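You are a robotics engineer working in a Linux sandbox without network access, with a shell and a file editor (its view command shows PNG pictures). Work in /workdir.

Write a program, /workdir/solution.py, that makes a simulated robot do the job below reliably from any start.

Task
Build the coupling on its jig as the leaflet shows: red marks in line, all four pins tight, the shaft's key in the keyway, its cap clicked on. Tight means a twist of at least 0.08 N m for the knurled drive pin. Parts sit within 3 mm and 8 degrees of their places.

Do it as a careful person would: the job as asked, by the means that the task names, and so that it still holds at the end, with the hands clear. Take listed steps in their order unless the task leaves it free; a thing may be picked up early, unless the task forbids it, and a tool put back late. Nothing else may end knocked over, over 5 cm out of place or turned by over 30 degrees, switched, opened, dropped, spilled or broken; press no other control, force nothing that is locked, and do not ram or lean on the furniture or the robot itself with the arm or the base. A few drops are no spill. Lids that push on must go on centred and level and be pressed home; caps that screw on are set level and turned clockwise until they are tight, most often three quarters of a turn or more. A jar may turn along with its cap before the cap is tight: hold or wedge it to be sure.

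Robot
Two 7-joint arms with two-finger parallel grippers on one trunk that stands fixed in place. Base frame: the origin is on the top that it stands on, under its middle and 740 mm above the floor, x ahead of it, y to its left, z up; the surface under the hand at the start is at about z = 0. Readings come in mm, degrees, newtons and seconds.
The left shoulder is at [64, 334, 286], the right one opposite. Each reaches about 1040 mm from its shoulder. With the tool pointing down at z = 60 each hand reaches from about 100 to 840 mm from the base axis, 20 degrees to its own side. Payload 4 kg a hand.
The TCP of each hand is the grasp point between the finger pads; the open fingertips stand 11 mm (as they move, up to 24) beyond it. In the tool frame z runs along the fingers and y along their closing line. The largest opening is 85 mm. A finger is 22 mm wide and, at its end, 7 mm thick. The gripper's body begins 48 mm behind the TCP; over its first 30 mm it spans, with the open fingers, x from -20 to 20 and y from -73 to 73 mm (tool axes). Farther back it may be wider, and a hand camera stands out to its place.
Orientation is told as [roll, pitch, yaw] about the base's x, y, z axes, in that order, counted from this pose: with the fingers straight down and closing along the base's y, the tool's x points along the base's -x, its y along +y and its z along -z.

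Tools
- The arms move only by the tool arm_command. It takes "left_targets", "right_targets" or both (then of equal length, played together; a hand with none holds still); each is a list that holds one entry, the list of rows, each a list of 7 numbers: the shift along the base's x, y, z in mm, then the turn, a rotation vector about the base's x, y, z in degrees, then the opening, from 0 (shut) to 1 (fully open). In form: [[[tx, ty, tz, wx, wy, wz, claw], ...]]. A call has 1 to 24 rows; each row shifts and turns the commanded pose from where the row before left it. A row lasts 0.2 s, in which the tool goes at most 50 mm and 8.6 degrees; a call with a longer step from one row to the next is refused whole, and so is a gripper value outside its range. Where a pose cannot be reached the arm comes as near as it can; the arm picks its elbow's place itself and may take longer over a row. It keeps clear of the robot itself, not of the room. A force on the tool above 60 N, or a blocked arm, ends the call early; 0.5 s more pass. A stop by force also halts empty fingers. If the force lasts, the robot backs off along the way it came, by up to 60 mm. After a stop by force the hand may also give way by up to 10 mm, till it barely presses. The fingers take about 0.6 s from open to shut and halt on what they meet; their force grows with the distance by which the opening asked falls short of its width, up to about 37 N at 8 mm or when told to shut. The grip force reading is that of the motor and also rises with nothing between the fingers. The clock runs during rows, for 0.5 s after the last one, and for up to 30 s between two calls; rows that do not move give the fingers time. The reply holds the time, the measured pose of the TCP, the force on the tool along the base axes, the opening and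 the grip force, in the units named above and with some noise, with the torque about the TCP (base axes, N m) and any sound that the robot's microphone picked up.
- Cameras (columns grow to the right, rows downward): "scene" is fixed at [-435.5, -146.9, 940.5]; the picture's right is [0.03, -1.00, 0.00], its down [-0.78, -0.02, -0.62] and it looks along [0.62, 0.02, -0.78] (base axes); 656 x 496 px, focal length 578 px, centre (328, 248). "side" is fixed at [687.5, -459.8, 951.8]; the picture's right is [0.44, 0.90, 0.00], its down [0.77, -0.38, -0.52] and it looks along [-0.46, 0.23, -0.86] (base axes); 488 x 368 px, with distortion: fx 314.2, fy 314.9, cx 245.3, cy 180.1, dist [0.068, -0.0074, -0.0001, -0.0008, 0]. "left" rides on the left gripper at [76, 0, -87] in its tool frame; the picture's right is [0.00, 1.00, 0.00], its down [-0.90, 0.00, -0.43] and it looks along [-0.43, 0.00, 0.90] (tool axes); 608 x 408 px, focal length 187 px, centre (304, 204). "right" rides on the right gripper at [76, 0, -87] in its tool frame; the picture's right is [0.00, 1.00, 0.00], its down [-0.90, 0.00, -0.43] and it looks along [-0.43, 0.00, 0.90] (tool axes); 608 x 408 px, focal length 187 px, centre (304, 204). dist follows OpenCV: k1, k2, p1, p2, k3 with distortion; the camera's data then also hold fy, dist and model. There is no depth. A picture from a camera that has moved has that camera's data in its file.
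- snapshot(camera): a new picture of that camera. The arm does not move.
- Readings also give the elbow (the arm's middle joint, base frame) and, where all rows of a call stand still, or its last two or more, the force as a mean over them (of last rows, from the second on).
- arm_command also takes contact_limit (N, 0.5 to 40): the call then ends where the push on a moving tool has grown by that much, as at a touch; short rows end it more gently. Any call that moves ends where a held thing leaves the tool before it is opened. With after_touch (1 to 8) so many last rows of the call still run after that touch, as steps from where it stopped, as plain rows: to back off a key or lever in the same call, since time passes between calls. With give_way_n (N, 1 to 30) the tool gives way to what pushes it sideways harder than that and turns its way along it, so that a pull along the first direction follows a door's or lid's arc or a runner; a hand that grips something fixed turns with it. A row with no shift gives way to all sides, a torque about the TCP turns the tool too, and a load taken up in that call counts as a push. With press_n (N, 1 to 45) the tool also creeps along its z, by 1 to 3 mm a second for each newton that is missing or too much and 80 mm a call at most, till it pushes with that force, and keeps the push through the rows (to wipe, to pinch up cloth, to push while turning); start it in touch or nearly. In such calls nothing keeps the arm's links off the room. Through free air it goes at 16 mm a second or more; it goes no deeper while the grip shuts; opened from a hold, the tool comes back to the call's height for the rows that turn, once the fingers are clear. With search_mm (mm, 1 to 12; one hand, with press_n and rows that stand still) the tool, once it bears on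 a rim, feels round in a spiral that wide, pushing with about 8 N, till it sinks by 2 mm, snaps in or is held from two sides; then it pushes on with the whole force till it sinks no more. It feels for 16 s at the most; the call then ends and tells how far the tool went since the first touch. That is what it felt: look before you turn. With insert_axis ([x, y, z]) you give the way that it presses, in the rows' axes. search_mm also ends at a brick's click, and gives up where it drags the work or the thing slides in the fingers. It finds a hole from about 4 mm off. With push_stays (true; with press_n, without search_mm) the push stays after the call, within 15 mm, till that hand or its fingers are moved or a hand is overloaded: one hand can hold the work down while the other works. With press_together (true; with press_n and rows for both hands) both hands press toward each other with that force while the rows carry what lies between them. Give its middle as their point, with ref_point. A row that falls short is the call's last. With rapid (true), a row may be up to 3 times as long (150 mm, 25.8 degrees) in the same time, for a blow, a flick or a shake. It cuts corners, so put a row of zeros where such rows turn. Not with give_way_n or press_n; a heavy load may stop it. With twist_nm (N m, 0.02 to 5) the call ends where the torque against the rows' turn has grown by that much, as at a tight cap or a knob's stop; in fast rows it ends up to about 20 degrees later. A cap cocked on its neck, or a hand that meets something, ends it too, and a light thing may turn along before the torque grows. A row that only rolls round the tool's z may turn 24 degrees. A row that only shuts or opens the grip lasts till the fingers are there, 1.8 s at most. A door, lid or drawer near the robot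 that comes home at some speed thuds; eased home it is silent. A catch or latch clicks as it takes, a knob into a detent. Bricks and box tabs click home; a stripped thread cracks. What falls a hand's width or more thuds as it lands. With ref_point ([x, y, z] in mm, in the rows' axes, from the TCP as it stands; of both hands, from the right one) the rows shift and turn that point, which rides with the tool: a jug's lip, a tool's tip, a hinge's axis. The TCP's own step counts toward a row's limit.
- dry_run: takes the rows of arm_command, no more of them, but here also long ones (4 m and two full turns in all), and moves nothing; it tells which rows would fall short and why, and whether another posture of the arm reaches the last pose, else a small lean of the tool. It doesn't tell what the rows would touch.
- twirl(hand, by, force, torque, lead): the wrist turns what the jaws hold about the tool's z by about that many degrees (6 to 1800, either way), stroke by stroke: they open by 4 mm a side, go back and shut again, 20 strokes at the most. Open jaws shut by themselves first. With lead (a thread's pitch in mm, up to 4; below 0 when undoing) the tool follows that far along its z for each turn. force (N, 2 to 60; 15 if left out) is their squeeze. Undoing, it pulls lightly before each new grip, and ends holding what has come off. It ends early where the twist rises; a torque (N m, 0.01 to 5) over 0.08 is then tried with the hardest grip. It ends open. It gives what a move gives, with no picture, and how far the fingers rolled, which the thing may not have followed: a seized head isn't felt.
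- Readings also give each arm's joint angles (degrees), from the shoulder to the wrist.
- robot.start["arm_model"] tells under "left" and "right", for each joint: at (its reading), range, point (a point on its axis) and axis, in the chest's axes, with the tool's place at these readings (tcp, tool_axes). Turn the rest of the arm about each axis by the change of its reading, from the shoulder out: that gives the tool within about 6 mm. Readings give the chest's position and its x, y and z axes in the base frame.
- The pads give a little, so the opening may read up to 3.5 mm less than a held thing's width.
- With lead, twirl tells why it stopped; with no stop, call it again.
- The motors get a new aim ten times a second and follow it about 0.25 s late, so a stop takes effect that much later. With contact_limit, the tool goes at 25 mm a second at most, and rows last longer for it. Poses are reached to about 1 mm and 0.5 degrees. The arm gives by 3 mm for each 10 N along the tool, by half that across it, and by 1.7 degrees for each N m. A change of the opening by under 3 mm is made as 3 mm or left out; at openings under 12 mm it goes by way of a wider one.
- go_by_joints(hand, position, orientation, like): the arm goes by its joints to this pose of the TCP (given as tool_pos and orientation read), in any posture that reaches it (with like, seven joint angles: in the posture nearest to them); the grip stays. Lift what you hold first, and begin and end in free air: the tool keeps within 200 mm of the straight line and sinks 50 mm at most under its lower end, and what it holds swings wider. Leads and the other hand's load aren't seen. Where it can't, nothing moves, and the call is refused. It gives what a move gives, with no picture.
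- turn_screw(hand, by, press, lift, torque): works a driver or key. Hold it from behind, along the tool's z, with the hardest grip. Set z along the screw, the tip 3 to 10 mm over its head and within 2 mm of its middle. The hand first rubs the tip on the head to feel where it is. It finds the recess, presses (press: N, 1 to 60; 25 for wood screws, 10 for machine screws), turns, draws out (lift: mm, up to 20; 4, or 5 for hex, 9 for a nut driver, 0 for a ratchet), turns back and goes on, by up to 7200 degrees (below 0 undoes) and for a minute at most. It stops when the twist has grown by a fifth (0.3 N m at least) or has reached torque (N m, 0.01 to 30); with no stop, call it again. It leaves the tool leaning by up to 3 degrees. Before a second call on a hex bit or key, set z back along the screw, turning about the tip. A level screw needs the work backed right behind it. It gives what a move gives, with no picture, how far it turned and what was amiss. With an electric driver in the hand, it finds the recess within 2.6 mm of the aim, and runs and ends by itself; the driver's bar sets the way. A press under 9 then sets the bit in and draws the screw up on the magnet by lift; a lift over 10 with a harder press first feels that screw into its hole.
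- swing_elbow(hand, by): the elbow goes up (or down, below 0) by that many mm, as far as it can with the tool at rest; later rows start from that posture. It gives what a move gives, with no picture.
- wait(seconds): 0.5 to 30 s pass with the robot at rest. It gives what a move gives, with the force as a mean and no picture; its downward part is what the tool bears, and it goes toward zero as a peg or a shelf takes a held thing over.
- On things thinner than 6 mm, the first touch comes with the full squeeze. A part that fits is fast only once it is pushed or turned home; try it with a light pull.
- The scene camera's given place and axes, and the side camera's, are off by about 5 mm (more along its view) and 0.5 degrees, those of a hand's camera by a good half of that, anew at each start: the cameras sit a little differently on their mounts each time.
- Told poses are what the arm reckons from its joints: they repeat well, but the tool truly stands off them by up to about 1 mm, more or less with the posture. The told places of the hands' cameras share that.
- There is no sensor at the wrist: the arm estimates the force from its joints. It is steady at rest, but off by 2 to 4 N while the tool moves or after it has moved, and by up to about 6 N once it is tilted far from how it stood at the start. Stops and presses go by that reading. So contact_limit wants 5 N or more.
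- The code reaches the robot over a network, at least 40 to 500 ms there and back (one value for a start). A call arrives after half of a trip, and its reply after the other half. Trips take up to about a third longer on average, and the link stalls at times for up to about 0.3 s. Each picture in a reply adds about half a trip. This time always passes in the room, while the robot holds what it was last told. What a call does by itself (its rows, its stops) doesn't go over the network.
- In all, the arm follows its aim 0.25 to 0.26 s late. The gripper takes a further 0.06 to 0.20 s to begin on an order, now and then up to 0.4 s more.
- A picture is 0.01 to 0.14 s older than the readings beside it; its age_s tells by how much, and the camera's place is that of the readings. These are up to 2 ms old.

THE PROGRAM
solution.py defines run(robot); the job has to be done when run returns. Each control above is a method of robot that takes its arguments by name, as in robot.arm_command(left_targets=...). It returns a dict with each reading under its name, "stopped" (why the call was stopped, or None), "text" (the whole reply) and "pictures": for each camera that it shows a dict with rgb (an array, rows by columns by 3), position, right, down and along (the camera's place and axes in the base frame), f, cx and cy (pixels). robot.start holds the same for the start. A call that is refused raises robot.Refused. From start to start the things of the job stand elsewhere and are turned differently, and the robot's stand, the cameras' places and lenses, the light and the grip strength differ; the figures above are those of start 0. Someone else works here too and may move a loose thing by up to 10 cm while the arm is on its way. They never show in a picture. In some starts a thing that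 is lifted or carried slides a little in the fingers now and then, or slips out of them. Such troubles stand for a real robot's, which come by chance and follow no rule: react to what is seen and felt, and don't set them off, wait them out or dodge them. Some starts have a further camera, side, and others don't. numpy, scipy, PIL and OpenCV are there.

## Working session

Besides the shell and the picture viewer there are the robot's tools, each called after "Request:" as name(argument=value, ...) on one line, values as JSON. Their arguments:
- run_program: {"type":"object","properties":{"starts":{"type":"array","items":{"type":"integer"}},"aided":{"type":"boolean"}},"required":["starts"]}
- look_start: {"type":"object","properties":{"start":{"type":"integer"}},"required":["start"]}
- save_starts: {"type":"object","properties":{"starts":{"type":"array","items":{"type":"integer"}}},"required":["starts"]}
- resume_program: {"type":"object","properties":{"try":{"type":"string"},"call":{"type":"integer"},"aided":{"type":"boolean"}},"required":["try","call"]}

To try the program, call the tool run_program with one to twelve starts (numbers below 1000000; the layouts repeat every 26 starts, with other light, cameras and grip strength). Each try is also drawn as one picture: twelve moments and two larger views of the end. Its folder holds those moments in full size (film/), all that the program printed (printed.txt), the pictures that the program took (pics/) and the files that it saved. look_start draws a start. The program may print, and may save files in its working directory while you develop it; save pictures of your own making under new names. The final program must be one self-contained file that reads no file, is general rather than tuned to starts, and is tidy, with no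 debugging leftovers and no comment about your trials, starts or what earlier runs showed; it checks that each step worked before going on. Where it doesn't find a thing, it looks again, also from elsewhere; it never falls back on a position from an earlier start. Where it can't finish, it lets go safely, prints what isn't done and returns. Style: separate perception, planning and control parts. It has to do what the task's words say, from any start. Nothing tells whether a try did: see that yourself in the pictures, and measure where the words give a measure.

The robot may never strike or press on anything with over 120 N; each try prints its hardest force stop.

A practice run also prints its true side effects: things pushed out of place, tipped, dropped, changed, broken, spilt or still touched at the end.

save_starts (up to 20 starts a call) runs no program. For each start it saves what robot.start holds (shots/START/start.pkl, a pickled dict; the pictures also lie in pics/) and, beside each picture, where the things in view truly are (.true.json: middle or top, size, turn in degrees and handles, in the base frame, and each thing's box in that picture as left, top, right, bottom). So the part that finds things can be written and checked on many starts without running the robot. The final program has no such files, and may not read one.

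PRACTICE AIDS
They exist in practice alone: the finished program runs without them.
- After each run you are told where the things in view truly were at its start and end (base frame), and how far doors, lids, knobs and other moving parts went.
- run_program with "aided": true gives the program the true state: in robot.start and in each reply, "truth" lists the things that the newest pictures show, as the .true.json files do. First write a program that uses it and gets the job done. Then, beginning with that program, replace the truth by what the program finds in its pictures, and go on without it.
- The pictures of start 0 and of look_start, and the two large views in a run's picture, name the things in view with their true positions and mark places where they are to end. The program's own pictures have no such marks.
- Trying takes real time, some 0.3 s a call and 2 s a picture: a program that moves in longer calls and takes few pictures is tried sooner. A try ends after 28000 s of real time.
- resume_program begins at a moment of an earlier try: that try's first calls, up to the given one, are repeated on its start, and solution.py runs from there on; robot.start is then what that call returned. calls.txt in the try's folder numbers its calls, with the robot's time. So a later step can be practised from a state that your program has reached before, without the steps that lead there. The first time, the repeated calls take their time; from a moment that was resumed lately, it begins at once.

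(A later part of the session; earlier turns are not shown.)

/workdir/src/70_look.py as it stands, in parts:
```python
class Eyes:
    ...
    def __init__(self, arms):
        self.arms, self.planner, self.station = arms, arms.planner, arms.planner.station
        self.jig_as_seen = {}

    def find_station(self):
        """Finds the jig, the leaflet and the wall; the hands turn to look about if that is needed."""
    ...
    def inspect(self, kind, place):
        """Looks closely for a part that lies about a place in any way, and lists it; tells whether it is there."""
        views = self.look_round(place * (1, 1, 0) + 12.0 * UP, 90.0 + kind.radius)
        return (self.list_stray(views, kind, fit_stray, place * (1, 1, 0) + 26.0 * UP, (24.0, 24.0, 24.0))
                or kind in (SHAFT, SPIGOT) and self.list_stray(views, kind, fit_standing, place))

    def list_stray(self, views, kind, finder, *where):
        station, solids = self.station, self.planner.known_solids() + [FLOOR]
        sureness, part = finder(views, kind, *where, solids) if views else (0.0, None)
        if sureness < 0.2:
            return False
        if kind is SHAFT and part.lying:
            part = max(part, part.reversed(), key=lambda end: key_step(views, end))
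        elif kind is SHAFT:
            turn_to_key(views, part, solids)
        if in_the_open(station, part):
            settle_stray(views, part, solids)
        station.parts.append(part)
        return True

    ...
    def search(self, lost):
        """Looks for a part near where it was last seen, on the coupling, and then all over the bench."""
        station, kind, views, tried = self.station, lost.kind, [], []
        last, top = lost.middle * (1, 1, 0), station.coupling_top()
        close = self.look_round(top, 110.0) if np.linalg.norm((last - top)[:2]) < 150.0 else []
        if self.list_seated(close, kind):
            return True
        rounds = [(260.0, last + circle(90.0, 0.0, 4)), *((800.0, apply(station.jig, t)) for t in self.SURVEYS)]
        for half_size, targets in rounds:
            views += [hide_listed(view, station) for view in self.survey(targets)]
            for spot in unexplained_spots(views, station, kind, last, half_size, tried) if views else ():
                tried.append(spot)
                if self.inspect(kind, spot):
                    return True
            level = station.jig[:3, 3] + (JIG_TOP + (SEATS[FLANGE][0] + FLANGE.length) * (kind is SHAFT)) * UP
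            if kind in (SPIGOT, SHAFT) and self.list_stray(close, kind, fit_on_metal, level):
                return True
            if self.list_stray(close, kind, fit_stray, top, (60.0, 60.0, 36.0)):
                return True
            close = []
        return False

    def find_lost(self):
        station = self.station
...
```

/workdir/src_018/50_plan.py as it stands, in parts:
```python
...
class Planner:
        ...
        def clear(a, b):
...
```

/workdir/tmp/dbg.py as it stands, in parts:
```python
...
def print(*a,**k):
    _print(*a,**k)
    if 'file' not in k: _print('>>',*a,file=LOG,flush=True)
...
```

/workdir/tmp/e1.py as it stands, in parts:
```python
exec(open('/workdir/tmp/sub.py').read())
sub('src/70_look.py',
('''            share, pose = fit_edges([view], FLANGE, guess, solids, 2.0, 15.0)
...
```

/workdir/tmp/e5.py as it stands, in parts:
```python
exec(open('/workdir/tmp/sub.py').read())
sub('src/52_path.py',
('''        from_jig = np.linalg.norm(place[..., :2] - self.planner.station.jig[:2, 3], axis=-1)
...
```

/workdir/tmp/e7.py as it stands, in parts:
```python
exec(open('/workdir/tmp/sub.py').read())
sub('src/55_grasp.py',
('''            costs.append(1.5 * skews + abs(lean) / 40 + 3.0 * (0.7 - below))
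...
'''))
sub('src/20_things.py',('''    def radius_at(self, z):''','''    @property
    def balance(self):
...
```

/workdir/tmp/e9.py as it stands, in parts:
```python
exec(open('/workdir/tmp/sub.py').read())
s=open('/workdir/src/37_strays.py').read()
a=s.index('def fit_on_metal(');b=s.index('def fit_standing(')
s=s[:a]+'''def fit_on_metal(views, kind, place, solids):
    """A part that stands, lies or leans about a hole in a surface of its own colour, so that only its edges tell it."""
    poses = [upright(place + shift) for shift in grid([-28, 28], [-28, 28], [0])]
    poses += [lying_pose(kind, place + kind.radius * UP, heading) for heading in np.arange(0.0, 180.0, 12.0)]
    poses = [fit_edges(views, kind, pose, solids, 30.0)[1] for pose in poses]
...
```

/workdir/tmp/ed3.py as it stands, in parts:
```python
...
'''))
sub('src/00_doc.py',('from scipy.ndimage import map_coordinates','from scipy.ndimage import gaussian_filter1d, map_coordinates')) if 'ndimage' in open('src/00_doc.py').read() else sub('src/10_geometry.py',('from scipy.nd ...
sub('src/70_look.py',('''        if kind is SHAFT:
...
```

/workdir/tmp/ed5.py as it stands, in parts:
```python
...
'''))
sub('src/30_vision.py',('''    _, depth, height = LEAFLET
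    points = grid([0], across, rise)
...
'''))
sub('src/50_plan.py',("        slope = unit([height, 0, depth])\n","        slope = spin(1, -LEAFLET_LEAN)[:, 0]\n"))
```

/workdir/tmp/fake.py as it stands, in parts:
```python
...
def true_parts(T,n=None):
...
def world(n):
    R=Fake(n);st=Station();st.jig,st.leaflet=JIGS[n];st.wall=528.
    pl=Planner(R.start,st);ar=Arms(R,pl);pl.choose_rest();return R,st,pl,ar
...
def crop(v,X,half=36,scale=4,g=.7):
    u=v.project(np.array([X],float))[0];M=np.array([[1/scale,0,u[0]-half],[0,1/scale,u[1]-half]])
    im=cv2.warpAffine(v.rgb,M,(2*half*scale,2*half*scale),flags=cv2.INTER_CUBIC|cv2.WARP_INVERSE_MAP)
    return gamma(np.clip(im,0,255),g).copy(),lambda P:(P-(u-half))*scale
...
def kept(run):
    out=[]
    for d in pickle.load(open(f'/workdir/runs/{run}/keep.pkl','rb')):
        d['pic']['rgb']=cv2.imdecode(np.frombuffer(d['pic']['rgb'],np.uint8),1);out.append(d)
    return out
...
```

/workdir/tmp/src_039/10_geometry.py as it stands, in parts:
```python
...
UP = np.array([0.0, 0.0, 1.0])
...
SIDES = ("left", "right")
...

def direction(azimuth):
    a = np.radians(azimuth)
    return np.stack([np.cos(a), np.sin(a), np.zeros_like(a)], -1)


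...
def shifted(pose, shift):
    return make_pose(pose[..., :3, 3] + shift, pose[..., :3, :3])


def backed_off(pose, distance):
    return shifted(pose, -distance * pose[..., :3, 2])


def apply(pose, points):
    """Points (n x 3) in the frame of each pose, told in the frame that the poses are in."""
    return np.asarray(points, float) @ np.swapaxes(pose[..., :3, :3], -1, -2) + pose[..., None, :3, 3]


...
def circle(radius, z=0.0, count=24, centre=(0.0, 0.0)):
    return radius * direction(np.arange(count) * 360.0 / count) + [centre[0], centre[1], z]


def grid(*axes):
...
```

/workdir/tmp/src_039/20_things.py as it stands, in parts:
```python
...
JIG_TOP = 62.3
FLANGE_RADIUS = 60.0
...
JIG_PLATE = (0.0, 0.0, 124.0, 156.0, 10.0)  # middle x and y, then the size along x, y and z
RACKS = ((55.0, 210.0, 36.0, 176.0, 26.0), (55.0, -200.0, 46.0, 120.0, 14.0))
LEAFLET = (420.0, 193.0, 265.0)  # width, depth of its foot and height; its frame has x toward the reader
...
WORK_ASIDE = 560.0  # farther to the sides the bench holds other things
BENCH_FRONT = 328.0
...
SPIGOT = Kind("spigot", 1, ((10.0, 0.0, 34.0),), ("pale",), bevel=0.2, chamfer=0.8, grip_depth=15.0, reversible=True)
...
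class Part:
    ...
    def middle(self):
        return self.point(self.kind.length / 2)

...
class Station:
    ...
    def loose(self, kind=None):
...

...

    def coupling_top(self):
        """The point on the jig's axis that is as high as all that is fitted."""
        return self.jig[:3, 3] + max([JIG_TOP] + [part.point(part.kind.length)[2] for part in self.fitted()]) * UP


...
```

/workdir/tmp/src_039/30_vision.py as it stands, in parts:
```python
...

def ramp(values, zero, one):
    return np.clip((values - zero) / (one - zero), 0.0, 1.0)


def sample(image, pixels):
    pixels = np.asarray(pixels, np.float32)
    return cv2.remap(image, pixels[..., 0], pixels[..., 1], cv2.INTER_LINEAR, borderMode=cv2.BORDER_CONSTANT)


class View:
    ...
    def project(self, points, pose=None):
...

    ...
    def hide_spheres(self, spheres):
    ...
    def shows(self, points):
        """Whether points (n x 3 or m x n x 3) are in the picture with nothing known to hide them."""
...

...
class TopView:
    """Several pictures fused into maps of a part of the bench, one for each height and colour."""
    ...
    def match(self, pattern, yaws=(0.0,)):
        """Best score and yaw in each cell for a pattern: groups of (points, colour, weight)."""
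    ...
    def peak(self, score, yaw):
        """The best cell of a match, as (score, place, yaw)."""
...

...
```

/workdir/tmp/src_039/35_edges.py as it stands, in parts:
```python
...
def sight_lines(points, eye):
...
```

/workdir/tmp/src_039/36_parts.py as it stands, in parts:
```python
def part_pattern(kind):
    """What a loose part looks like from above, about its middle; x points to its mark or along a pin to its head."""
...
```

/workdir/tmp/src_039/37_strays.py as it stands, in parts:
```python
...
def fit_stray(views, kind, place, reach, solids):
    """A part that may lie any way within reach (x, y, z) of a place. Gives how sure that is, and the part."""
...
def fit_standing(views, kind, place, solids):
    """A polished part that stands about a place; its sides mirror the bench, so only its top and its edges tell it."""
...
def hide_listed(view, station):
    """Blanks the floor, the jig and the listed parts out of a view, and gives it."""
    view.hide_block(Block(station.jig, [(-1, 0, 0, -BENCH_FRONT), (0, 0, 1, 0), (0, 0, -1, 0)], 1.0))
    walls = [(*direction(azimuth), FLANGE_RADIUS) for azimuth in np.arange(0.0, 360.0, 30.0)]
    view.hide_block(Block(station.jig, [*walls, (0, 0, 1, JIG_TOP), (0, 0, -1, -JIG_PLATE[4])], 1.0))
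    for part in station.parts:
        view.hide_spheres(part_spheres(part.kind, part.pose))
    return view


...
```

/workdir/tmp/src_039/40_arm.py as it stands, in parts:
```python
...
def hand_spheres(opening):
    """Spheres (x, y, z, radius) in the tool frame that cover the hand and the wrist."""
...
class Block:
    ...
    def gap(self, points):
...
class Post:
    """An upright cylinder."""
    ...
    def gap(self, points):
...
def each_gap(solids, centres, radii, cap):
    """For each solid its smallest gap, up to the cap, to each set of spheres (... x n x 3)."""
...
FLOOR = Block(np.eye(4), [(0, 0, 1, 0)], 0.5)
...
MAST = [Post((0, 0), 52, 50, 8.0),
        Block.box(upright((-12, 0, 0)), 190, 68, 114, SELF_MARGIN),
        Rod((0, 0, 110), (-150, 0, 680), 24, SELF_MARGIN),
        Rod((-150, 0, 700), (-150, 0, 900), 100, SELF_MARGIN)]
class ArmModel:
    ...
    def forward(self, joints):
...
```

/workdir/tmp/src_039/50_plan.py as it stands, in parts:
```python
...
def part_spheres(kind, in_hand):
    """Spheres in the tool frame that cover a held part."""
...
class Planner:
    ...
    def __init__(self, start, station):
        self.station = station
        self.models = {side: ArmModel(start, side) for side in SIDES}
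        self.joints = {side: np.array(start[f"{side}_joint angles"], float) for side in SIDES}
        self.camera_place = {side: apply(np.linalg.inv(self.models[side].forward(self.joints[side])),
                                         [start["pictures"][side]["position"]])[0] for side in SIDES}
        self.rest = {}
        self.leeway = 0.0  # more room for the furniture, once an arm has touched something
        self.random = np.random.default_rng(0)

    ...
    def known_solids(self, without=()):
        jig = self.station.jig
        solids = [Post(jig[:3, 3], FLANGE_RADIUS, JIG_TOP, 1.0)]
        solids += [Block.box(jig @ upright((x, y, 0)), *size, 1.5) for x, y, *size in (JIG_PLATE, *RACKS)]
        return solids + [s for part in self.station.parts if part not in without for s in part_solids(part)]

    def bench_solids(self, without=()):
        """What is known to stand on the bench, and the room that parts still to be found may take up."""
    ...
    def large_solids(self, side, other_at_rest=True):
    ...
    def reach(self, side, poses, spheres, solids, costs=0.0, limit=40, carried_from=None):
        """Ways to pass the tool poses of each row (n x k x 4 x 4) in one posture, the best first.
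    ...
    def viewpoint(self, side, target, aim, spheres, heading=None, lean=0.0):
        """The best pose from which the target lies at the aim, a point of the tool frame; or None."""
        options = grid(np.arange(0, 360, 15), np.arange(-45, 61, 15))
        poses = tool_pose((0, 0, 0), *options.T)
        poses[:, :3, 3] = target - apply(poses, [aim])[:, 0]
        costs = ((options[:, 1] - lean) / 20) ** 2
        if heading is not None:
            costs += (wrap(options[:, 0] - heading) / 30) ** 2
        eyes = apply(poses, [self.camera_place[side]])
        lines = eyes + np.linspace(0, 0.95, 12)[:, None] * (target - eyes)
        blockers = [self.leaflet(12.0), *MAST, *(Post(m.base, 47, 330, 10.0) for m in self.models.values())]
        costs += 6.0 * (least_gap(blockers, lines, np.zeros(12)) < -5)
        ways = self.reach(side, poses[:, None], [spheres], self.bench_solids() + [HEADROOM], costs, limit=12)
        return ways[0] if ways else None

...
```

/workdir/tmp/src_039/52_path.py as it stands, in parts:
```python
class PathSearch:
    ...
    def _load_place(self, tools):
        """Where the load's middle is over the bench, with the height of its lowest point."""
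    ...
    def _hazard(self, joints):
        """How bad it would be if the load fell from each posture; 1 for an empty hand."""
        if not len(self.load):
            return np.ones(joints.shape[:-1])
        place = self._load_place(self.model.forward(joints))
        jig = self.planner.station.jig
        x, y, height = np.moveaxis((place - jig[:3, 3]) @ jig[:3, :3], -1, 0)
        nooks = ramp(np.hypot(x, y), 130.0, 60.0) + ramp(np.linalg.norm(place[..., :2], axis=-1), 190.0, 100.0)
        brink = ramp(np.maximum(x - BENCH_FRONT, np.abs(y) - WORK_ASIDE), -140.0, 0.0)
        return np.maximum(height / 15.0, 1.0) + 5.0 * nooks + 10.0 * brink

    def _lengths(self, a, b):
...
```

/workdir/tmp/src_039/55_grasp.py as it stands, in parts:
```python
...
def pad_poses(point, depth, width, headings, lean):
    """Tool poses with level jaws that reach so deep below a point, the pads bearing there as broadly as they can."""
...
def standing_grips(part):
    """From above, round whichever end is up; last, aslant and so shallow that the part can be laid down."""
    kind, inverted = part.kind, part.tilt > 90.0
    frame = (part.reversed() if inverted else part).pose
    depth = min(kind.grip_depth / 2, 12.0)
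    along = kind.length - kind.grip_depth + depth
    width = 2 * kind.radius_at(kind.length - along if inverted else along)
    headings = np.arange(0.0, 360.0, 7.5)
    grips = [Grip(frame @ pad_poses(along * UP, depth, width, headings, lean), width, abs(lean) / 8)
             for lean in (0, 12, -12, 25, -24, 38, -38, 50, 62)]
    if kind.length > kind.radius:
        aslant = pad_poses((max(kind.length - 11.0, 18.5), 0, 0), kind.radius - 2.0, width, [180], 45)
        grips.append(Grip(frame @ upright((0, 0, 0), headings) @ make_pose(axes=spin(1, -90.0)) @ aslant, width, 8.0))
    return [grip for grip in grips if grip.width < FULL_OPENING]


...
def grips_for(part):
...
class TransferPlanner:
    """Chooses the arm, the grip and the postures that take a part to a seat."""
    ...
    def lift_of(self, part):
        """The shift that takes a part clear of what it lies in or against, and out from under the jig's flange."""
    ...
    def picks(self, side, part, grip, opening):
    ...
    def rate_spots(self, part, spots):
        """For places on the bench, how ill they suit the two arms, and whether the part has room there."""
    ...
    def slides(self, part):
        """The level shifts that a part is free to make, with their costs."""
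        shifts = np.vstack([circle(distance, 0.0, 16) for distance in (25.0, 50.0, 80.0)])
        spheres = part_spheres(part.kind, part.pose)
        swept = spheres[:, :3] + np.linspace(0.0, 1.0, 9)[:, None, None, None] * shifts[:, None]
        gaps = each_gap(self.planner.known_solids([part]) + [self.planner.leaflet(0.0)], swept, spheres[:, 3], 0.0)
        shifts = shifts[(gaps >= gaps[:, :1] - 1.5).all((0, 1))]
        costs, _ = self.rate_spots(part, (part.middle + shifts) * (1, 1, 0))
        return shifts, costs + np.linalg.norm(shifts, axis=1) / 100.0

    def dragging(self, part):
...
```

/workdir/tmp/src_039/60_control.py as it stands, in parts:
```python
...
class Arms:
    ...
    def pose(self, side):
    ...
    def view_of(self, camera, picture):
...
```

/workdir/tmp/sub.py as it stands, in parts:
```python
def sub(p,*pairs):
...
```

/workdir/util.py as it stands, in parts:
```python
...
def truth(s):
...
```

```bash
cd /workdir; sed -n '/STEP put in the spigot/,$p' runs/040_start85/log.txt | grep -v look_from | cut -c1-190 | awk '/go_by/{if(!/stopped/ && !hold) next} /TRANSFER/{hold=1} /^>>/{hold=0} {print}' | head -90; grep -h 'TRANSFER spigot' runs/*_start{7,33,59}/log.txt | cut -c1-200
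```

```text
STEP put in the spigot after call 181
DRAG spigot [  3.7 -76.   17. ] left 54.0 True 6.5 [ 0.   0.3 -0.9] [-1.  0.  0.] [-73.9 -30.6   0. ]
   182 517.7 set_opening arm_c l  [245.2, 648.3, 447.5] [-1.3, 0.7, -0.7] 54.3 
   187 533.9 move arm_c l  [4.1, -94.9, 90.8] [0.2, 0.9, -0.1] 54.3 
   188 537.0 move arm_c l {'contact_limit': 7.0} [4.9, -78.0, 47.1] [-0.1, -0.2, -1.7] 54.3 
   189 538.6 set_opening arm_c l  [4.7, -78.0, 47.3] [-0.4, -0.1, -1.2] 20.0 
   190 543.4 move arm_c l {'contact_limit': 12.0} [-71.0, -109.7, 47.1] [-0.5, 0.7, -0.7] 20.0 
   191 544.9 set_opening arm_c l  [-70.9, -109.7, 47.0] [-0.4, 1.0, -0.6] 53.7 
   192 546.5 move arm_c l  [-71.4, -124.7, 89.9] [0.5, 0.6, -0.1] 53.7 
     spots [array([ -66.8, -110.5,    0. ]), array([ 200.2, -284.5,    0. ]), array([ 194.2, -152.5,    0. ]), array([ 182.2, -251.5,    0. ])]
     stray spigot at [ -66.8 -110.5   26. ] [203, 206, 209, 212] sure 0.07 [ -87.4 -124.7    9.3] no truth 4s
     refine spigot 0.52 no truth
     stray spigot at [ 200.2 -284.5   26. ] [217, 219, 221, 223] sure 0.23 [ 208.  -286.    13.1] no truth 2s
>> The spigot was found again.
DRAG spigot [ 208.  -286.    13.1] left 54.0 True 12.1 [ 0.  0. -1.] [ 1.  -0.3  0. ] [ 73.9 -30.6   0. ]
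   224 641.3 set_opening arm_c l  [200.2, -284.3, 112.2] [-0.7, 0.4, 0.0] 53.7 
   226 647.4 move arm_c l {'contact_limit': 7.0} [207.6, -285.7, 35.5] [-0.8, 0.2, -0.8] 53.7 
   227 649.0 set_opening arm_c l  [207.6, -285.8, 35.7] [-0.8, 0.3, -1.0] 0.0 
   228 653.8 move arm_c l {'contact_limit': 12.0} [282.5, -316.7, 36.0] [-0.3, 0.0, 0.1] 0.0 
   229 655.2 set_opening arm_c l  [282.3, -316.7, 35.9] [-0.3, 0.1, 0.1] 53.7 
   230 656.8 move arm_c l  [282.5, -317.2, 81.2] [-0.8, 0.0, -0.2] 53.7 
     seat spigot 0.22 False no truth
     spots [array([ 203.5, -284.5,    0. ]), array([ 197.5, -500.5,    0. ]), array([ 188.5, -464.5,    0. ]), array([ 194.5, -353.5,    0. ])]
     stray spigot at [ 203.5 -284.5   26. ] [250, 252, 254, 256] sure 0.31 [ 202.9 -274.8   21.4] no truth 2s
>> The spigot was found again.
TRANSFER spigot [ 202.9 -274.8   21.4] right stage 50 55 20.0 40.0 9.7 [-80.9  48.1 -27.3 134.8 -10.   44.3 154. ] [  83.5   60.3  -23.    99.7 -103.   -78.6   19.1]
   257 735.0 set_opening arm_c r  [-199.7, -591.2, 447.5] [0.7, 0.3, -0.5] 40.5 
   258 738.7 <genexpr> go_by l  [489.0, 63.2, 274.4] [-0.6, 0.2, -1.0] 53.7 
   259 741.8 <genexpr> go_by l  [391.2, 400.7, 390.1] [-0.7, -0.7, -1.6] 53.7 
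   260 744.3 <genexpr> go_by l  [245.1, 648.6, 447.6] [-0.2, 0.4, 0.3] 53.7 
   261 749.1 <genexpr> go_by r  [67.7, -641.5, 173.7] [0.9, -0.5, -0.1] 40.5 
   262 753.7 <genexpr> go_by r  [203.0, -347.9, 79.0] [0.5, -0.4, 0.3] 40.5 
   263 look right confirm
     refine spigot 0.25 no truth
     refine spigot 0.23 no truth
>> put in the spigot: the spigot is not where it was
     seat spigot 0.22 False no truth
     spots [array([ 201.4, -282.3,    0. ]), array([ 198.4, -498.3,    0. ]), array([ 195.4, -351.3,    0. ]), array([ 198.4, -153.3,    0. ])]
     stray spigot at [ 201.4 -282.3   26. ] [286, 288, 290, 292] sure 0.33 [ 204.7 -283.2   21.2] no truth 2s
>> The spigot was found again.
DRAG spigot [ 204.7 -283.2   21.2] left 54.0 True 10.0 [ 0.  0. -1.] [ 0.9 -0.5  0. ] [ 35.4 -35.4   0. ]
   293 842.1 set_opening arm_c l  [201.2, -282.3, 112.3] [-0.7, -0.4, -0.3] 53.7 
   295 844.9 move arm_c l  [210.1, -280.3, 93.3] [-0.9, -0.1, -0.4] 53.7 
   296 848.1 move arm_c l {'contact_limit': 7.0} [210.3, -278.5, 47.4] [-0.3, 0.7, 0.3] 53.7 
   297 849.7 set_opening arm_c l  [210.3, -278.5, 47.7] [-0.4, 0.7, 0.3] 0.0 
   298 853.1 move arm_c l {'contact_limit': 12.0} [245.1, -315.4, 47.8] [-1.1, -0.5, 0.4] 0.0 
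   299 854.5 set_opening arm_c l  [245.0, -315.4, 47.6] [-1.0, -0.5, 0.4] 54.0 
   300 856.2 move arm_c l  [244.8, -315.0, 92.3] [0.2, -0.1, -1.1] 54.0 
     seat spigot 0.19 False no truth
     spots [array([ 203.2, -284.7,    0. ]), array([ 197.2, -500.7,    0. ]), array([ 188.2, -464.7,    0. ]), array([ 197.2, -347.7,    0. ])]
     stray spigot at [ 203.2 -284.7   26. ] [320, 322, 325, 327] sure 0.11 [ 210.9 -282.5   22.8] no truth 4s
     refine spigot 0.26 no truth
     stray spigot at [ 197.2 -500.7   26. ] [333, 336, 338, 340] sure 0.01 [ 214.6 -478.9   10.6] no truth 2s
     refine spigot 0.28 no truth
     stray spigot at [ 188.2 -464.7   26. ] [343, 346, 349, 352] sure 0.02 [ 167.1 -446.8   10.2] no truth 2s
     refine spigot 0.16 no truth
     stray spigot at [ 197.2 -347.7   26. ] [358, 361, 364, 367] sure 0.02 [ 205.7 -347.    30.5] no truth 2s
     refine spigot 0.18 no truth
     stray spigot at [ 250.2 -219.3   70.3] [303, 305, 307, 309] sure 0.10 [ 255.  -261.1   70.6] no truth 9s
     spots [array([ 569.2, -665.7,    0. ]), array([ -57.8, -569.7,    0. ]), array([ 200.2, -152.7,    0. ]), array([  -9.8, -320.7,    0. ])]
     stray spigot at [ 569.2 -665.7   26. ] [397, 401, 405, 408] sure 0.00 [ 574.8 -671.2   36.5] no truth 4s
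     refine spigot 0.16 no truth
     stray spigot at [ -57.8 -569.7   26. ] [411, 413, 415, 417] sure 0.02 [ -81.3 -594.5    7.5] no truth 2s
     refine spigot 0.08 no truth
     stray spigot at [ 200.2 -152.7   26. ] [422, 425, 428, 432] sure 0.09 [ 198.5 -164.8   14.5] no truth 2s
     refine spigot 0.17 no truth
     stray spigot at [  -9.8 -320.7   26. ] [437, 442, 444, 446] sure 0.06 [  16.2 -313.5    9.7] no truth 2s
     refine spigot 0.00 no truth
     spots [array([   5.2, -338.7,    0. ]), array([578.2,   9.3,   0. ]), array([449.2,  12.3,   0. ]), array([533.2,   9.3,   0. ])]
     stray spigot at [   5.2 -338.7   26. ] [490, 496, 498, 501] sure 0.35 [  33.5 -359.7    8.9] no truth 2s
     refine spigot 0.69 no truth
>> The spigot was found again.
>> put in the spigot: no way to bring a spigot to its place
     spots [array([ 200.7, -284.4,    0. ]), array([ -69.3, -107.4,    0. ]), array([ 197.7, -500.4,    0. ]), array([ 194.7, -347.4,    0. ])]
     stray spigot at [ 200.7 -284.4   26. ] [519, 521, 523, 525] sure 0.25 [ 209.8 -283.2   20. ] no truth 2s
>> The spigot was found again.
DRAG spigot [ 209.8 -283.2   20. ] left 54.0 True 11.2 [ 0.  0. -1.] [ 0.7 -0.7  0. ] [ 35.4 -35.4   0. ]
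   526 1574.5 set_opening arm_c l  [200.3, -284.8, 111.8] [0.0, 0.3, 0.2] 54.0 
   528 1579.1 move arm_c l {'contact_limit': 7.0} [199.6, -282.4, 41.2] [0.0, -0.4, 0.0] 54.0 
   529 1580.7 set_opening arm_c l  [199.6, -282.4, 41.4] [0.1, 0.0, 0.0] 0.0 
   530 1584.0 move arm_c l {'contact_limit': 12.0} [234.9, -317.9, 41.1] [0.0, 0.9, 0.1] 0.0 
   531 1585.4 set_opening arm_c l  [234.9, -317.9, 41.3] [0.1, 0.9, 0.1] 54.0 
   532 1587.0 move arm_c l  [235.1, -318.1, 86.5] [-1.1, 0.6, -0.6] 54.0 
     seat spigot 0.20 False no truth
     spots [array([ 202.3, -284.7,    0. ]), array([ 196.3, -500.7,    0. ]), array([ 190.3, -461.7,    0. ]), array([ 196.3, -347.7,    0. ])]
     stray spigot at [ 202.3 -284.7   26. ] [552, 554, 556, 558] sure 0.35 [ 200.4 -277.5   14.2] no truth 3s
>> The spigot was found again.
DRAG spigot [ 200.4 -277.5   14.2] left 54.0 True 13.5 [ 0.  0. -1.] [ 1.  -0.3  0. ] [ 35.4 -35.4   0. ]
   559 1674.2 set_opening arm_c l  [202.1, -284.7, 112.3] [-0.1, 0.4, -0.3] 54.0 
   561 1677.8 move arm_c l  [200.2, -289.5, 81.6] [-0.2, 0.6, -0.8] 54.0 
TRANSFER spigot [  3.4 -78.6  17. ] left stage -24 -24 20.0 40.0 5.9 [99.7 48.1  0.  77.5  2.2 78.3  4.4] [ 21.4  27.4   0.  118.7 -30.   48.1 -43.4]
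TRANSFER spigot [309.3  99.4  17.1] left  0 0 20.0 40.0 1.4 [ 42.5  22.9   0.  123.    0.   34.1 -12.9] [ 70.8  44.7   0.   69.3   0.1  66.2 -25.9]
TRANSFER spigot [  3.5 -78.2  17. ] left stage -24 -24 20.0 40.0 6.5 [99.7 48.1  0.  77.6  2.2 78.2  4.4] [ 58.2  34.5   0.  120.1  24.7  45.1  26.2]
TRANSFER spigot [289.5 140.2  17. ] left  0 0 20.0 40.0 2.3 [ 39.3  19.1   0.  130.2   0.   30.7  28.2] [ 70.8  46.2   0.   71.5   0.   62.3 -18.4]
TRANSFER spigot [  3.  -77.3  17. ] left stage -24 -24 20.0 40.0 6.9 [99.8 48.   0.  77.9  2.2 78.1  4.3] [ 58.1  34.6   0.  119.9  24.7  45.2  26.3]
TRANSFER spigot [290.5 139.8  17. ] left  0 0 20.0 40.0 2.3 [ 39.3  19.2   0.  130.1   0.   30.7  65.7] [70.8 46.2  0.  71.5  0.  62.3 64.3]
TRANSFER spigot [  3.  -78.2  17. ] left stage -24 -24 20.0 40.0 6.4 [99.7 48.1  0.  77.6  2.2 78.2  4.4] [ 62.5  35.1   0.  118.5  22.2  46.7  24.4]
TRANSFER spigot [269.2 119.4  17. ] left  0 0 20.0 40.0 2.3 [ 44.9  19.    0.  130.4   0.   30.6  67.6] [ 70.8  46.3   0.   71.3   0.   62.4 -18.4]
```

View /workdir/runs/040_start85/film.png

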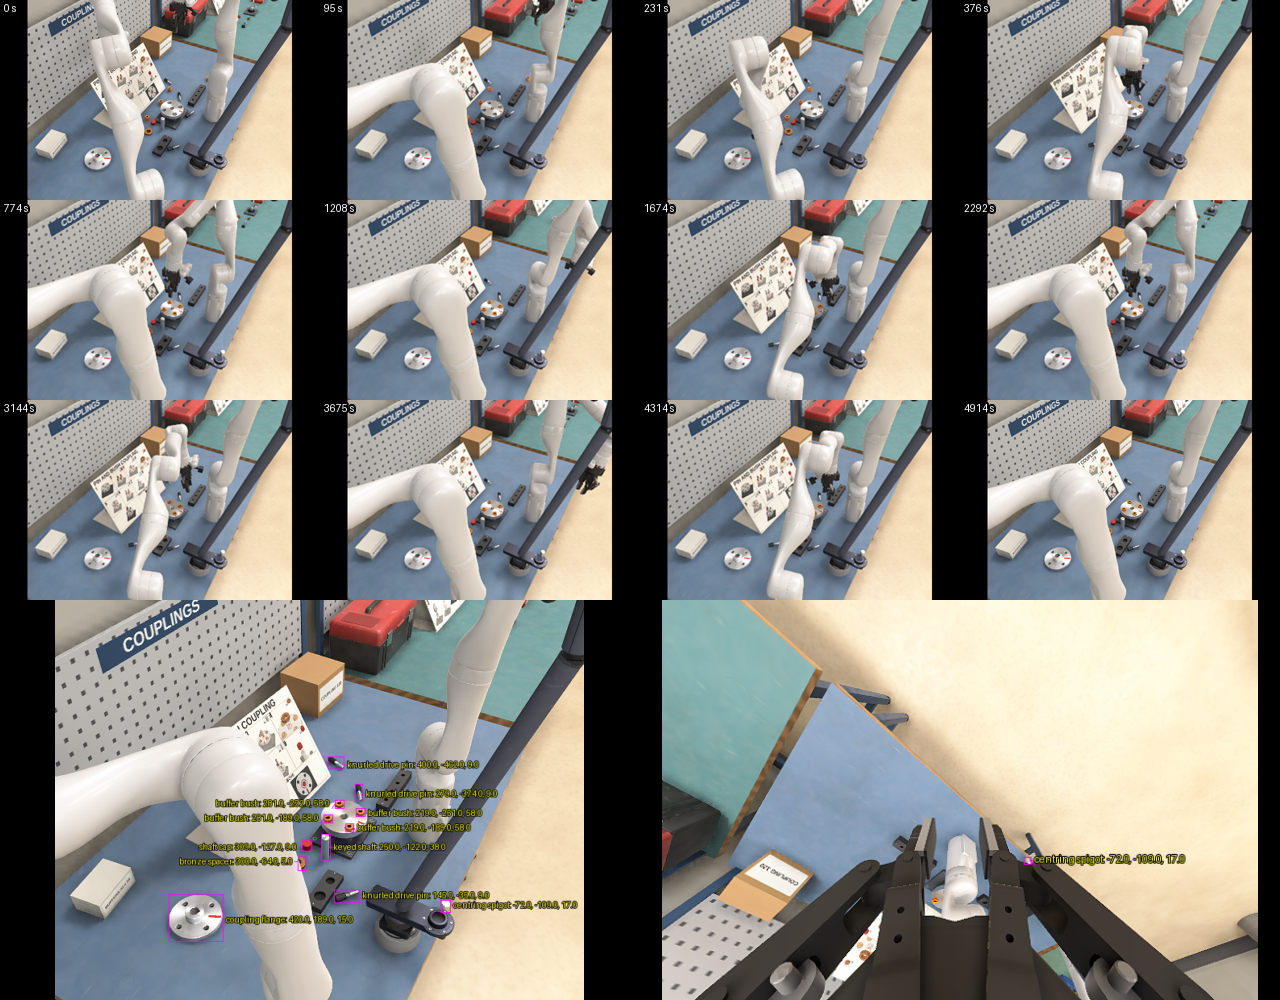

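```bash
cd /workdir && cat tmp/t44.py; cat tmp/lib.py | head -30; cat > tmp/t83.py <<'E'
exec(open('/workdir/tmp/stray.py').read())
K={d['n']:d for d in kept('040_start85')}
rows=[]
for ns,c in (([203,206,209,212],(-72,-109,17)),([286,288,290,292],(202,-284,15)),([490,496,498,501],(33,-360,9))):
    V=[view_of(K[n])[0] for n in ns]
    rows.append(np.hstack([cv2.resize(crop(v,c,40,3,.8)[0],(200,200)) for v in V]))
cv2.imwrite('tmp/a.png',np.vstack(rows)[...,::-1])
E
python3 tmp/t83.py
```

```text
exec(open('/workdir/tmp/fake.py').read())
for n in map(int,sys.argv[1:]):
    R,st,pl,ar=world(n);st.parts=true_parts(truth(n),n);st.surveyed=True;tp=TransferPlanner(pl);out=[];T0=time.time()
    pl.joints=dict(pl.rest)
    for kind in (PIN,SHAFT,CAP)*2:
        for part in [p for p in st.loose(kind) if not p.at_rest or tp.hemmed_in(p)]:
            x=tp.aside(part);out.append('room:'+kind.name+('' if x else 'NONE'))
            if x: part.pose=x.end
    for kind in [BUSH]*4+[SPIGOT,SPACER,FLANGE]+[PIN]*4+[SHAFT,CAP]:
        seat=seat_on(st.jig,kind,st.free_places(kind)[0]);s=''
        for k in range(4):
            x=tp.choose(st.loose(kind),seat,lambda p:p.at_rest)
            x=x or tp.clearing(st.loose(kind)[0])
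            if not x: s+='NONE';break
            side=x.side;m=pl.models[side];pl.joints[other_side(side)]=pl.rest[other_side(side)]
            def way(a,b,w,load):
                for c in ((9.,4.) if len(load) else (20.,10.,4.)):
                    p=PathSearch(pl,side,a,b,hand_spheres(w),load,c).find()
                    if p is not None: return '%d'%len(p)+('' if c>8 else '!')
                return 'FAIL'
            s+=side[0]+way(pl.joints[side],x.pick.joints,x.opening,np.zeros((0,4)))
            q=x.pick.joints
            for P in x.pick.poses[1:6]: q,_=m.follow(q,P)
            st.parts.remove(x.part);s+='/'+way(q,x.place.joints,x.width,part_spheres(kind,np.linalg.inv(x.pick.poses[4])@x.start));st.parts.append(x.part)
            q=x.place.joints
            for P in x.place.poses[1:]: q,_=m.follow(q,P)
            pl.joints[side]=q
            if not x.seat.on_bench: break
            x.part.pose=x.end;s+='>'
        part=x.part if x else st.loose(kind)[0]
        out.append(kind.name[:3]+':'+s)
        part.pose,part.fitted=shifted(seat.pose,5*UP*(kind is PIN)),True
    print(n,'%ds'%(time.time()-T0),' '.join(out),flush=True)
import sys,glob,time; sys.path.insert(0,'/workdir')
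from util import *
for _f in sorted(glob.glob('/workdir/src/[0-8]*.py')): exec(compile(open(_f).read(),_f,'exec'))
np.set_printoptions(precision=2,suppress=True,linewidth=170)
```

View /workdir/tmp/a.png

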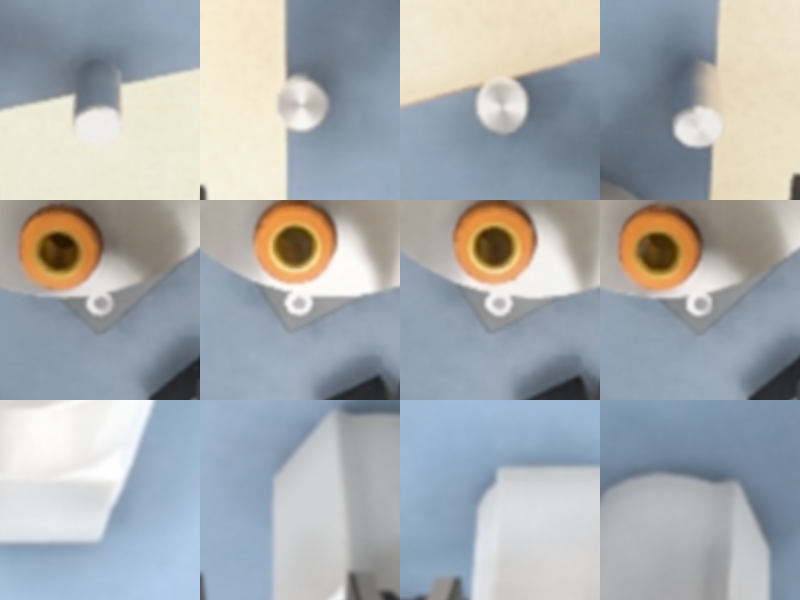

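```bash
cd /workdir && cat > tmp/t84.py <<'E'
exec(open('/workdir/tmp/fake.py').read())
R,st,pl,ar=world(7);st.parts=true_parts(truth(7),7);st.surveyed=True;tp=TransferPlanner(pl);pl.joints=dict(pl.rest)
sp=st.loose(SPIGOT)[0];print(sp.middle,tp.lift_of(sp))
for y in (-78,-77,-76,-75,-74,-72):
    sp.pose[:2,3]=3.7,y;tp.known_picks={}
    out=[]
    for g in grips_for(sp):
        for play in (20,7):
            n=[len(tp.picks(s,sp,g,g.width+play)) for s in SIDES]
            if sum(n): out.append((round(g.cost*8),play,n))
    print(y,out)
sp.pose[:2,3]=3.7,-76
g=grips_for(sp)
lift=tp.lift_of(sp)
for grip in g:
    poses=np.stack([*(backed_off(grip.poses,d) for d in (60,30,12,0)),shifted(grip.poses,lift),shifted(grip.poses,lift+30*UP)],1)
    H=hand_spheres(32.)
    G=each_gap(MAST+[FLOOR],apply(poses,H[:,:3]),H[:,3],40)
    b=np.argmax(G[:,:,:4].min((0,2)));print(round(grip.cost*8),b*7.5,G[:,b].min(0),G[:,b].argmin(0))
E
python3 tmp/t84.py; python3 - <<'E'
import json,glob
for f in glob.glob('/workdir/shots/7/pics/*'): print(f)
E
```

```text
[  4. -77.  17.] [ 0.  0. 20.]
-78 [(24, 20, [2, 0]), (24, 7, [2, 0]), (64, 7, [1, 0])]
-77 [(24, 20, [2, 0]), (24, 7, [2, 0])]
-76 []
-75 []
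-74 []
-72 []
0 247.5 [ -4.72 -10.38 -13.5  -15.43 -12.14  -6.66] [2 2 2 2 2 2]
12 52.5 [ -4.38 -10.59 -14.31 -16.79 -14.01  -9.22] [2 2 2 2 2 2]
12 240.0 [11.28  1.7  -1.85 -4.48 -4.2   0.47] [1 0 0 1 0 1]
25 67.5 [19.79  8.25  1.4  -3.22 -3.22  4.08] [2 2 2 0 0 2]
24 270.0 [38.47 16.65  9.45  4.66  4.66 14.3 ] [0 0 0 0 0 1]
38 90.0 [40.   20.99 10.07  2.83  2.83 12.43] [0 0 0 0 0 1]
38 270.0 [40.   20.99 10.07  2.83  2.83 12.43] [0 0 0 0 0 1]
50 90.0 [40.   25.57 11.97  2.96  2.96 12.56] [0 0 0 0 0 1]
62 90.0 [40.   29.15 13.46  3.07  3.09 12.67] [0 0 0 0 0 1]
64 82.5 [40.   29.12 16.41  7.92  7.93 16.41] [0 0 0 4 0 0]
/workdir/shots/7/pics/000_scene.png
/workdir/shots/7/pics/000_left.json
/workdir/shots/7/pics/000_left.png
/workdir/shots/7/pics/000_side.true.json
/workdir/shots/7/pics/000_scene.json
/workdir/shots/7/pics/000_scene.true.json
/workdir/shots/7/pics/000_right.true.json
/workdir/shots/7/pics/000_right.png
/workdir/shots/7/pics/000_left.true.json
/workdir/shots/7/pics/000_side.json
/workdir/shots/7/pics/000_right.json
/workdir/shots/7/pics/000_side.png
```

```bash
cd /workdir && cat > tmp/t84.py <<'E'
exec(open('/workdir/tmp/fake.py').read())
R,st,pl,ar=world(7);st.parts=true_parts(truth(7),7);st.surveyed=True;tp=TransferPlanner(pl);pl.joints=dict(pl.rest)
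sp=st.loose(SPIGOT)[0]
sp.pose[:2,3]=3.7,-76
lift=tp.lift_of(sp);frame=sp.pose
for side in SIDES:
  m=pl.models[side];large=pl.large_solids(side);sol=pl.bench_solids([sp])
  for lean in (-12,-15,-18,-21,-24,-28,-32,-38,18,25,30,38,50,62):
    hs=np.arange(0,360,7.5);P=frame@pad_poses(26.5*UP,7.5,20.,hs,lean)
    poses=np.stack([*(backed_off(P,d) for d in (60,30,12,0)),shifted(P,lift),shifted(P,lift+30*UP)],1)
    H=hand_spheres(32.)
    G=each_gap([FLOOR]+sol+large,apply(poses,H[:,:3]),H[:,3],40).min((0,2))
    span=np.linalg.norm(poses[...,:3,3]-m.hand*poses[...,:3,2]-m.shoulder,axis=-1)
    ok=np.flatnonzero(G>=0)
    W=pl.reach(side,poses,[H]*6,sol)
    if len(ok): print(side,lean,'hand ok',hs[ok][[0,-1]],len(ok),'gap %.1f'%G.max(),'span',span[ok].min(1).max().round(),'ways',[(hs[w.index],round(w.cost,1)) for w in W][:4])
E
python3 tmp/t84.py
```

```text
left -21 hand ok [255.  292.5] 6 gap 4.8 span 530.0 ways [(np.float64(277.5), np.float64(1.9)), (np.float64(270.0), np.float64(2.0)), (np.float64(285.0), np.float64(2.1)), (np.float64(262.5), np.float64(2.1))]
left -24 hand ok [262.5 262.5] 1 gap 2.3 span 544.0 ways []
right -21 hand ok [255.  292.5] 6 gap 4.8 span 172.0 ways []
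right -24 hand ok [262.5 285. ] 4 gap 4.7 span 149.0 ways []
right -28 hand ok [262.5 285. ] 4 gap 3.7 span 132.0 ways []
right -32 hand ok [262.5 285. ] 4 gap 3.2 span 116.0 ways []
right -38 hand ok [262.5 277.5] 3 gap 2.8 span 97.0 ways []
right 30 hand ok [ 82.5 105. ] 4 gap 2.1 span 123.0 ways []
right 38 hand ok [82.5 97.5] 3 gap 2.8 span 97.0 ways []
right 50 hand ok [82.5 97.5] 3 gap 3.0 span 89.0 ways []
right 62 hand ok [ 82.5 105. ] 4 gap 3.1 span 110.0 ways []
```

```bash
cd /workdir && cat > tmp/e2.py <<'E'
exec(open('/workdir/tmp/sub.py').read())
sub('src/55_grasp.py',
("for lean in (0, 12, -12, 25, -24, 38, -38, 50, 62)]","for lean in (0, 12, -12, 18, -18, -21, 25, -24, 31, -31, 38, -38, 50, 62)]"))
E
python3 tmp/e2.py; cat > tmp/t85.py <<'E'
exec(open('/workdir/tmp/fake.py').read())
for n in map(int,sys.argv[1:]):
    R,st,pl,ar=world(n);st.parts=true_parts(truth(n),n);st.surveyed=True;tp=TransferPlanner(pl);pl.joints=dict(pl.rest);out=[];T0=time.time()
    for part in list(st.parts):
        P=part.pose.copy();bad=[]
        for r in (2.,4.):
            b=0
            for s in circle(r,0,6):
                part.pose=shifted(P,s);tp.known_picks={}
                ok=any(tp.picks(side,part,g,min(g.width+play,85)) for g in grips_for(part) for play in (7.,4.5) for side in SIDES)
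                b+=not ok
            bad.append(b)
        part.pose=P
        if sum(bad): out.append((part.kind.name,part.middle.round().tolist(),bad))
    print(n,'%ds'%(time.time()-T0),out,flush=True)
E
export OMP_NUM_THREADS=1 OPENBLAS_NUM_THREADS=1; (python3 tmp/t85.py 0 1 2 3 4 5 6 7 8 9 10 11 12 > tmp/o1.txt 2>&1 & python3 tmp/t85.py 13 14 15 16 17 18 20 21 22 23 24 25 > tmp/o2.txt 2>&1; wait); cat tmp/o1.txt tmp/o2.txt
```

```text
Still running in the background as job /tmp/bash_jobs.1000/a1ef0ae77ede (pid 18123).
```

```bash
cd /workdir && cat tmp/o1.txt tmp/o2.txt | grep -v '\[\]$'; cat > tmp/t86.py <<'E'
exec(open('/workdir/tmp/stray.py').read())
K=[d for d in kept('040_start85') if d['n']<70 and d['jig'] is not None]
V=[view_of(d)[0] for d in K[7:]];st=view_of(K[-1])[1]
ims=[]
for z in (12.,15.):
    g=grid(np.arange(-90,90,.5),np.arange(-100,100,.5),[z]);P=apply(st.jig,g).reshape(360,400,3);tot=0;w=1e-6
    for v in V:
        from_eye=sight_lines(P[::4,::4].reshape(-1,3),v.pose[:3,3])
        free=(Post(st.jig[:3,3],60,62,0).gap(from_eye)>0).all(-1).reshape(90,100)
        m=cv2.resize(np.float32(free),(400,360))*v.shows(P)/np.linalg.norm(v.pose[:3,3]-st.jig[:3,3])**4*1e10
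        tot=tot+sample(v.rgb,v.project(P))*m[...,None];w=w+m[...,None]
    ims.append(np.uint8(tot/w))
cv2.imwrite('tmp/a.png',np.hstack(ims)[...,::-1])
E
python3 tmp/t86.py
```

```text
1 85s [('spigot', [152.0, -27.0, 17.0], [0, 1])]
5 67s [('pin', [406.0, -464.0, 9.0], [3, 3])]
8 69s [('shaft', [176.0, -245.0, 38.0], [0, 2])]
```

View /workdir/tmp/a.png

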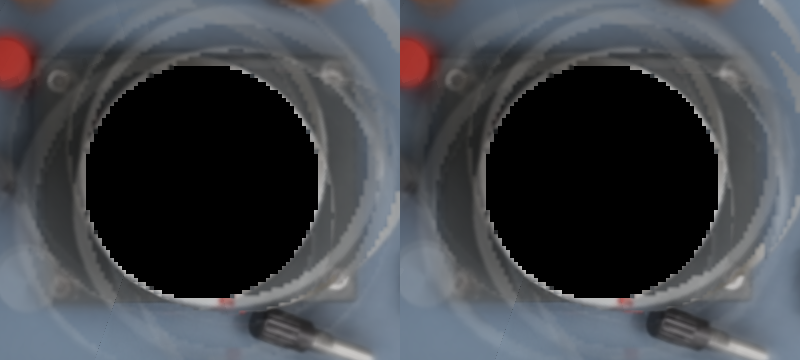

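```bash
cd /workdir && cat > tmp/e3.py <<'E'
exec(open('/workdir/tmp/sub.py').read())
sub('src/20_things.py',
('''RACKS = (''','''PLATE_BOLTS = grid([-52, 52], [-68, 68], [10])
RACKS = ('''),
('''    def coupling_top(self):
''','''    def brink(self, points):
        """How near points are to the edge of the work area, from 0 (far from it) to 1."""
        x, y, _ = np.moveaxis((points - self.jig[:3, 3]) @ self.jig[:3, :3], -1, 0)
        return ramp(np.maximum(x - BENCH_FRONT, np.abs(y) - WORK_ASIDE), -140.0, 0.0)

    def coupling_top(self):
'''))
sub('src/30_vision.py',
('''def ramp(values, zero, one):
    return np.clip((values - zero) / (one - zero), 0.0, 1.0)


''',''))
sub('src/10_geometry.py',
('''def direction(azimuth):
''','''def ramp(values, zero, one):
    return np.clip((values - zero) / (one - zero), 0.0, 1.0)


def direction(azimuth):
'''))
sub('src/52_path.py',
('''        place = self._load_place(self.model.forward(joints))
        jig = self.planner.station.jig
        x, y, height = np.moveaxis((place - jig[:3, 3]) @ jig[:3, :3], -1, 0)
        nooks = ramp(np.hypot(x, y), 130.0, 60.0) + ramp(np.linalg.norm(place[..., :2], axis=-1), 190.0, 100.0)
        brink = ramp(np.maximum(x - BENCH_FRONT, np.abs(y) - WORK_ASIDE), -140.0, 0.0)
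        return np.maximum(height / 15.0, 1.0) + 5.0 * nooks + 10.0 * brink
''','''        place, station = self._load_place(self.model.forward(joints)), self.planner.station
        to_jig, to_mast = (np.linalg.norm(place[..., :2] - centre, axis=-1) for centre in (station.jig[:2, 3], 0.0))
        nooks = ramp(to_jig, 130.0, 60.0) + ramp(to_mast, 190.0, 100.0)
        return np.maximum(place[..., 2] / 15.0, 1.0) + 5.0 * nooks + 10.0 * station.brink(place)
'''))
sub('src/55_grasp.py',
('''        costs, _ = self.rate_spots(part, (part.middle + shifts) * (1, 1, 0))
        return shifts, costs + np.linalg.norm(shifts, axis=1) / 100.0
''','''        ends = (part.middle + shifts) * (1, 1, 0)
        costs = self.rate_spots(part, ends)[0] + 20.0 * self.station.brink(ends) ** 2
        return shifts, costs + np.linalg.norm(shifts, axis=1) / 100.0
'''))
sub('src/50_plan.py',
('''        self.rest = {}
''','''        self.columns = [Post(model.base, 47, 330, 10.0) for model in self.models.values()]
        self.rest = {}
'''),
('''*MAST, *(Post(m.base, 47, 330, 10.0) for m in self.models.values())]''','''*MAST, *self.columns]'''),
('''        solids = [Post(jig[:3, 3], FLANGE_RADIUS, JIG_TOP, 1.0)]
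''','''        solids = [Post(jig[:3, 3], FLANGE_RADIUS, JIG_TOP, 1.0), *(Post(b, 6.0, 14.0, 1.0) for b in apply(jig, PLATE_BOLTS))]
'''))
sub('src/37_strays.py',
('''    for part in station.parts:
        view.hide_spheres(part_spheres(part.kind, part.pose))
    return view
''','''    bolts = np.column_stack([apply(station.jig, PLATE_BOLTS), np.full(len(PLATE_BOLTS), 5.0)])
    view.hide_spheres(np.vstack([bolts, *(part_spheres(part.kind, part.pose) for part in station.parts)]))
    return view
'''))
sub('src/70_look.py',
('''self.planner.known_solids() + [FLOOR]
''','''self.planner.known_solids() + self.planner.columns + [FLOOR]
'''),
('''        self.jig_as_seen = {}
''','''        self.jig_as_seen = {}
        self.finds = []  # the spots where searches have ended
'''),
('''        """Looks for a part near where it was last seen, on the coupling, and then all over the bench."""
        station, kind, views, tried = self.station, lost.kind, [], []
''','''        """Looks for a part near where it was last seen, on the coupling, and then all over the bench.

        A spot where two searches have ended already is passed over: what shows there may be something else."""
        station, kind, views = self.station, lost.kind, []
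        tried = [spot for spot in self.finds if sum(np.linalg.norm(spot - other) < 15.0 for other in self.finds) > 1]
'''),
('''                if self.inspect(kind, spot):
                    return True
''','''                if self.inspect(kind, spot):
                    self.finds.append(spot)
                    return True
'''),
('''            close = []
        return False
''','''            close = []
        self.finds.clear()
        return False
'''))
E
python3 tmp/e3.py && ./build.sh && python3 tmp/names.py; cat > tmp/t87.py <<'E'
exec(open('/workdir/tmp/stray.py').read())
K={d['n']:d for d in kept('040_start85')}
R,_,pl,ar=world(7)
for ns,c in (([203,206,209,212],(-66.8,-110.5,26)),([217,219,221,223],(200.2,-284.5,26)),([250,252,254,256],(203.5,-284.5,26)),([286,288,290,292],(201.4,-282.3,26)),([519,521,523,525],(200.7,-284.4,26)),([552,554,556,558],(202.3,-284.7,26)),([490,496,498,501],(5.2,-338.7,26)),([333,336,338,340],(197.2,-500.7,26))):
    V=[view_of(K[n])[0] for n in ns];st=view_of(K[ns[0]])[1];pl.station=st;sol=pl.known_solids()+pl.columns+[FLOOR];c=np.array(c)
    s,p=fit_stray(V,SPIGOT,c,(24.,24.,24.),sol);s2,p2=fit_standing(V,SPIGOT,c*(1,1,0),sol)
    top=TopView(V,c,70.,1.5);sc=top.peak(*top.match(part_pattern(SPIGOT)))[0]
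    print(c,'%.2f'%s,p.middle,'standing %.2f'%s2,p2.middle,'%.2f'%sc)
E
python3 tmp/t87.py
```

```text
undefined {}
unused []
long []
[ -66.8 -110.5   26. ] 0.09 [ -86.38 -122.78    6.53] standing 0.19 [ -71.06 -108.37   17.  ] 0.37
[ 200.2 -284.5   26. ] 0.25 [ 210.33 -283.64   18.6 ] standing 0.00 [ 187.37 -344.88   17.  ] 0.28
[ 203.5 -284.5   26. ] 0.24 [ 205.86 -271.59   30.47] standing 0.11 [ 203.78 -279.7    17.  ] 0.28
[ 201.4 -282.3   26. ] 0.27 [ 212.08 -279.27   28.8 ] standing 0.09 [ 199.58 -278.91   17.  ] 0.30
[ 200.7 -284.4   26. ] 0.21 [ 212.69 -282.2    23.43] standing 0.00 [ 187.29 -345.07   17.  ] 0.28
[ 202.3 -284.7   26. ] 0.34 [ 209.07 -284.82   16.16] standing 0.00 [ 187.17 -345.21   17.  ] 0.28
[   5.2 -338.7   26. ] 0.04 [  -2.96 -321.01   51.25] standing 0.00 [  28.56 -366.23   17.  ] 0.15
[ 197.2 -500.7   26. ] 0.01 [ 214.76 -477.33    9.26] standing 0.00 [ 204.56 -507.85   17.  ] 0.11
```

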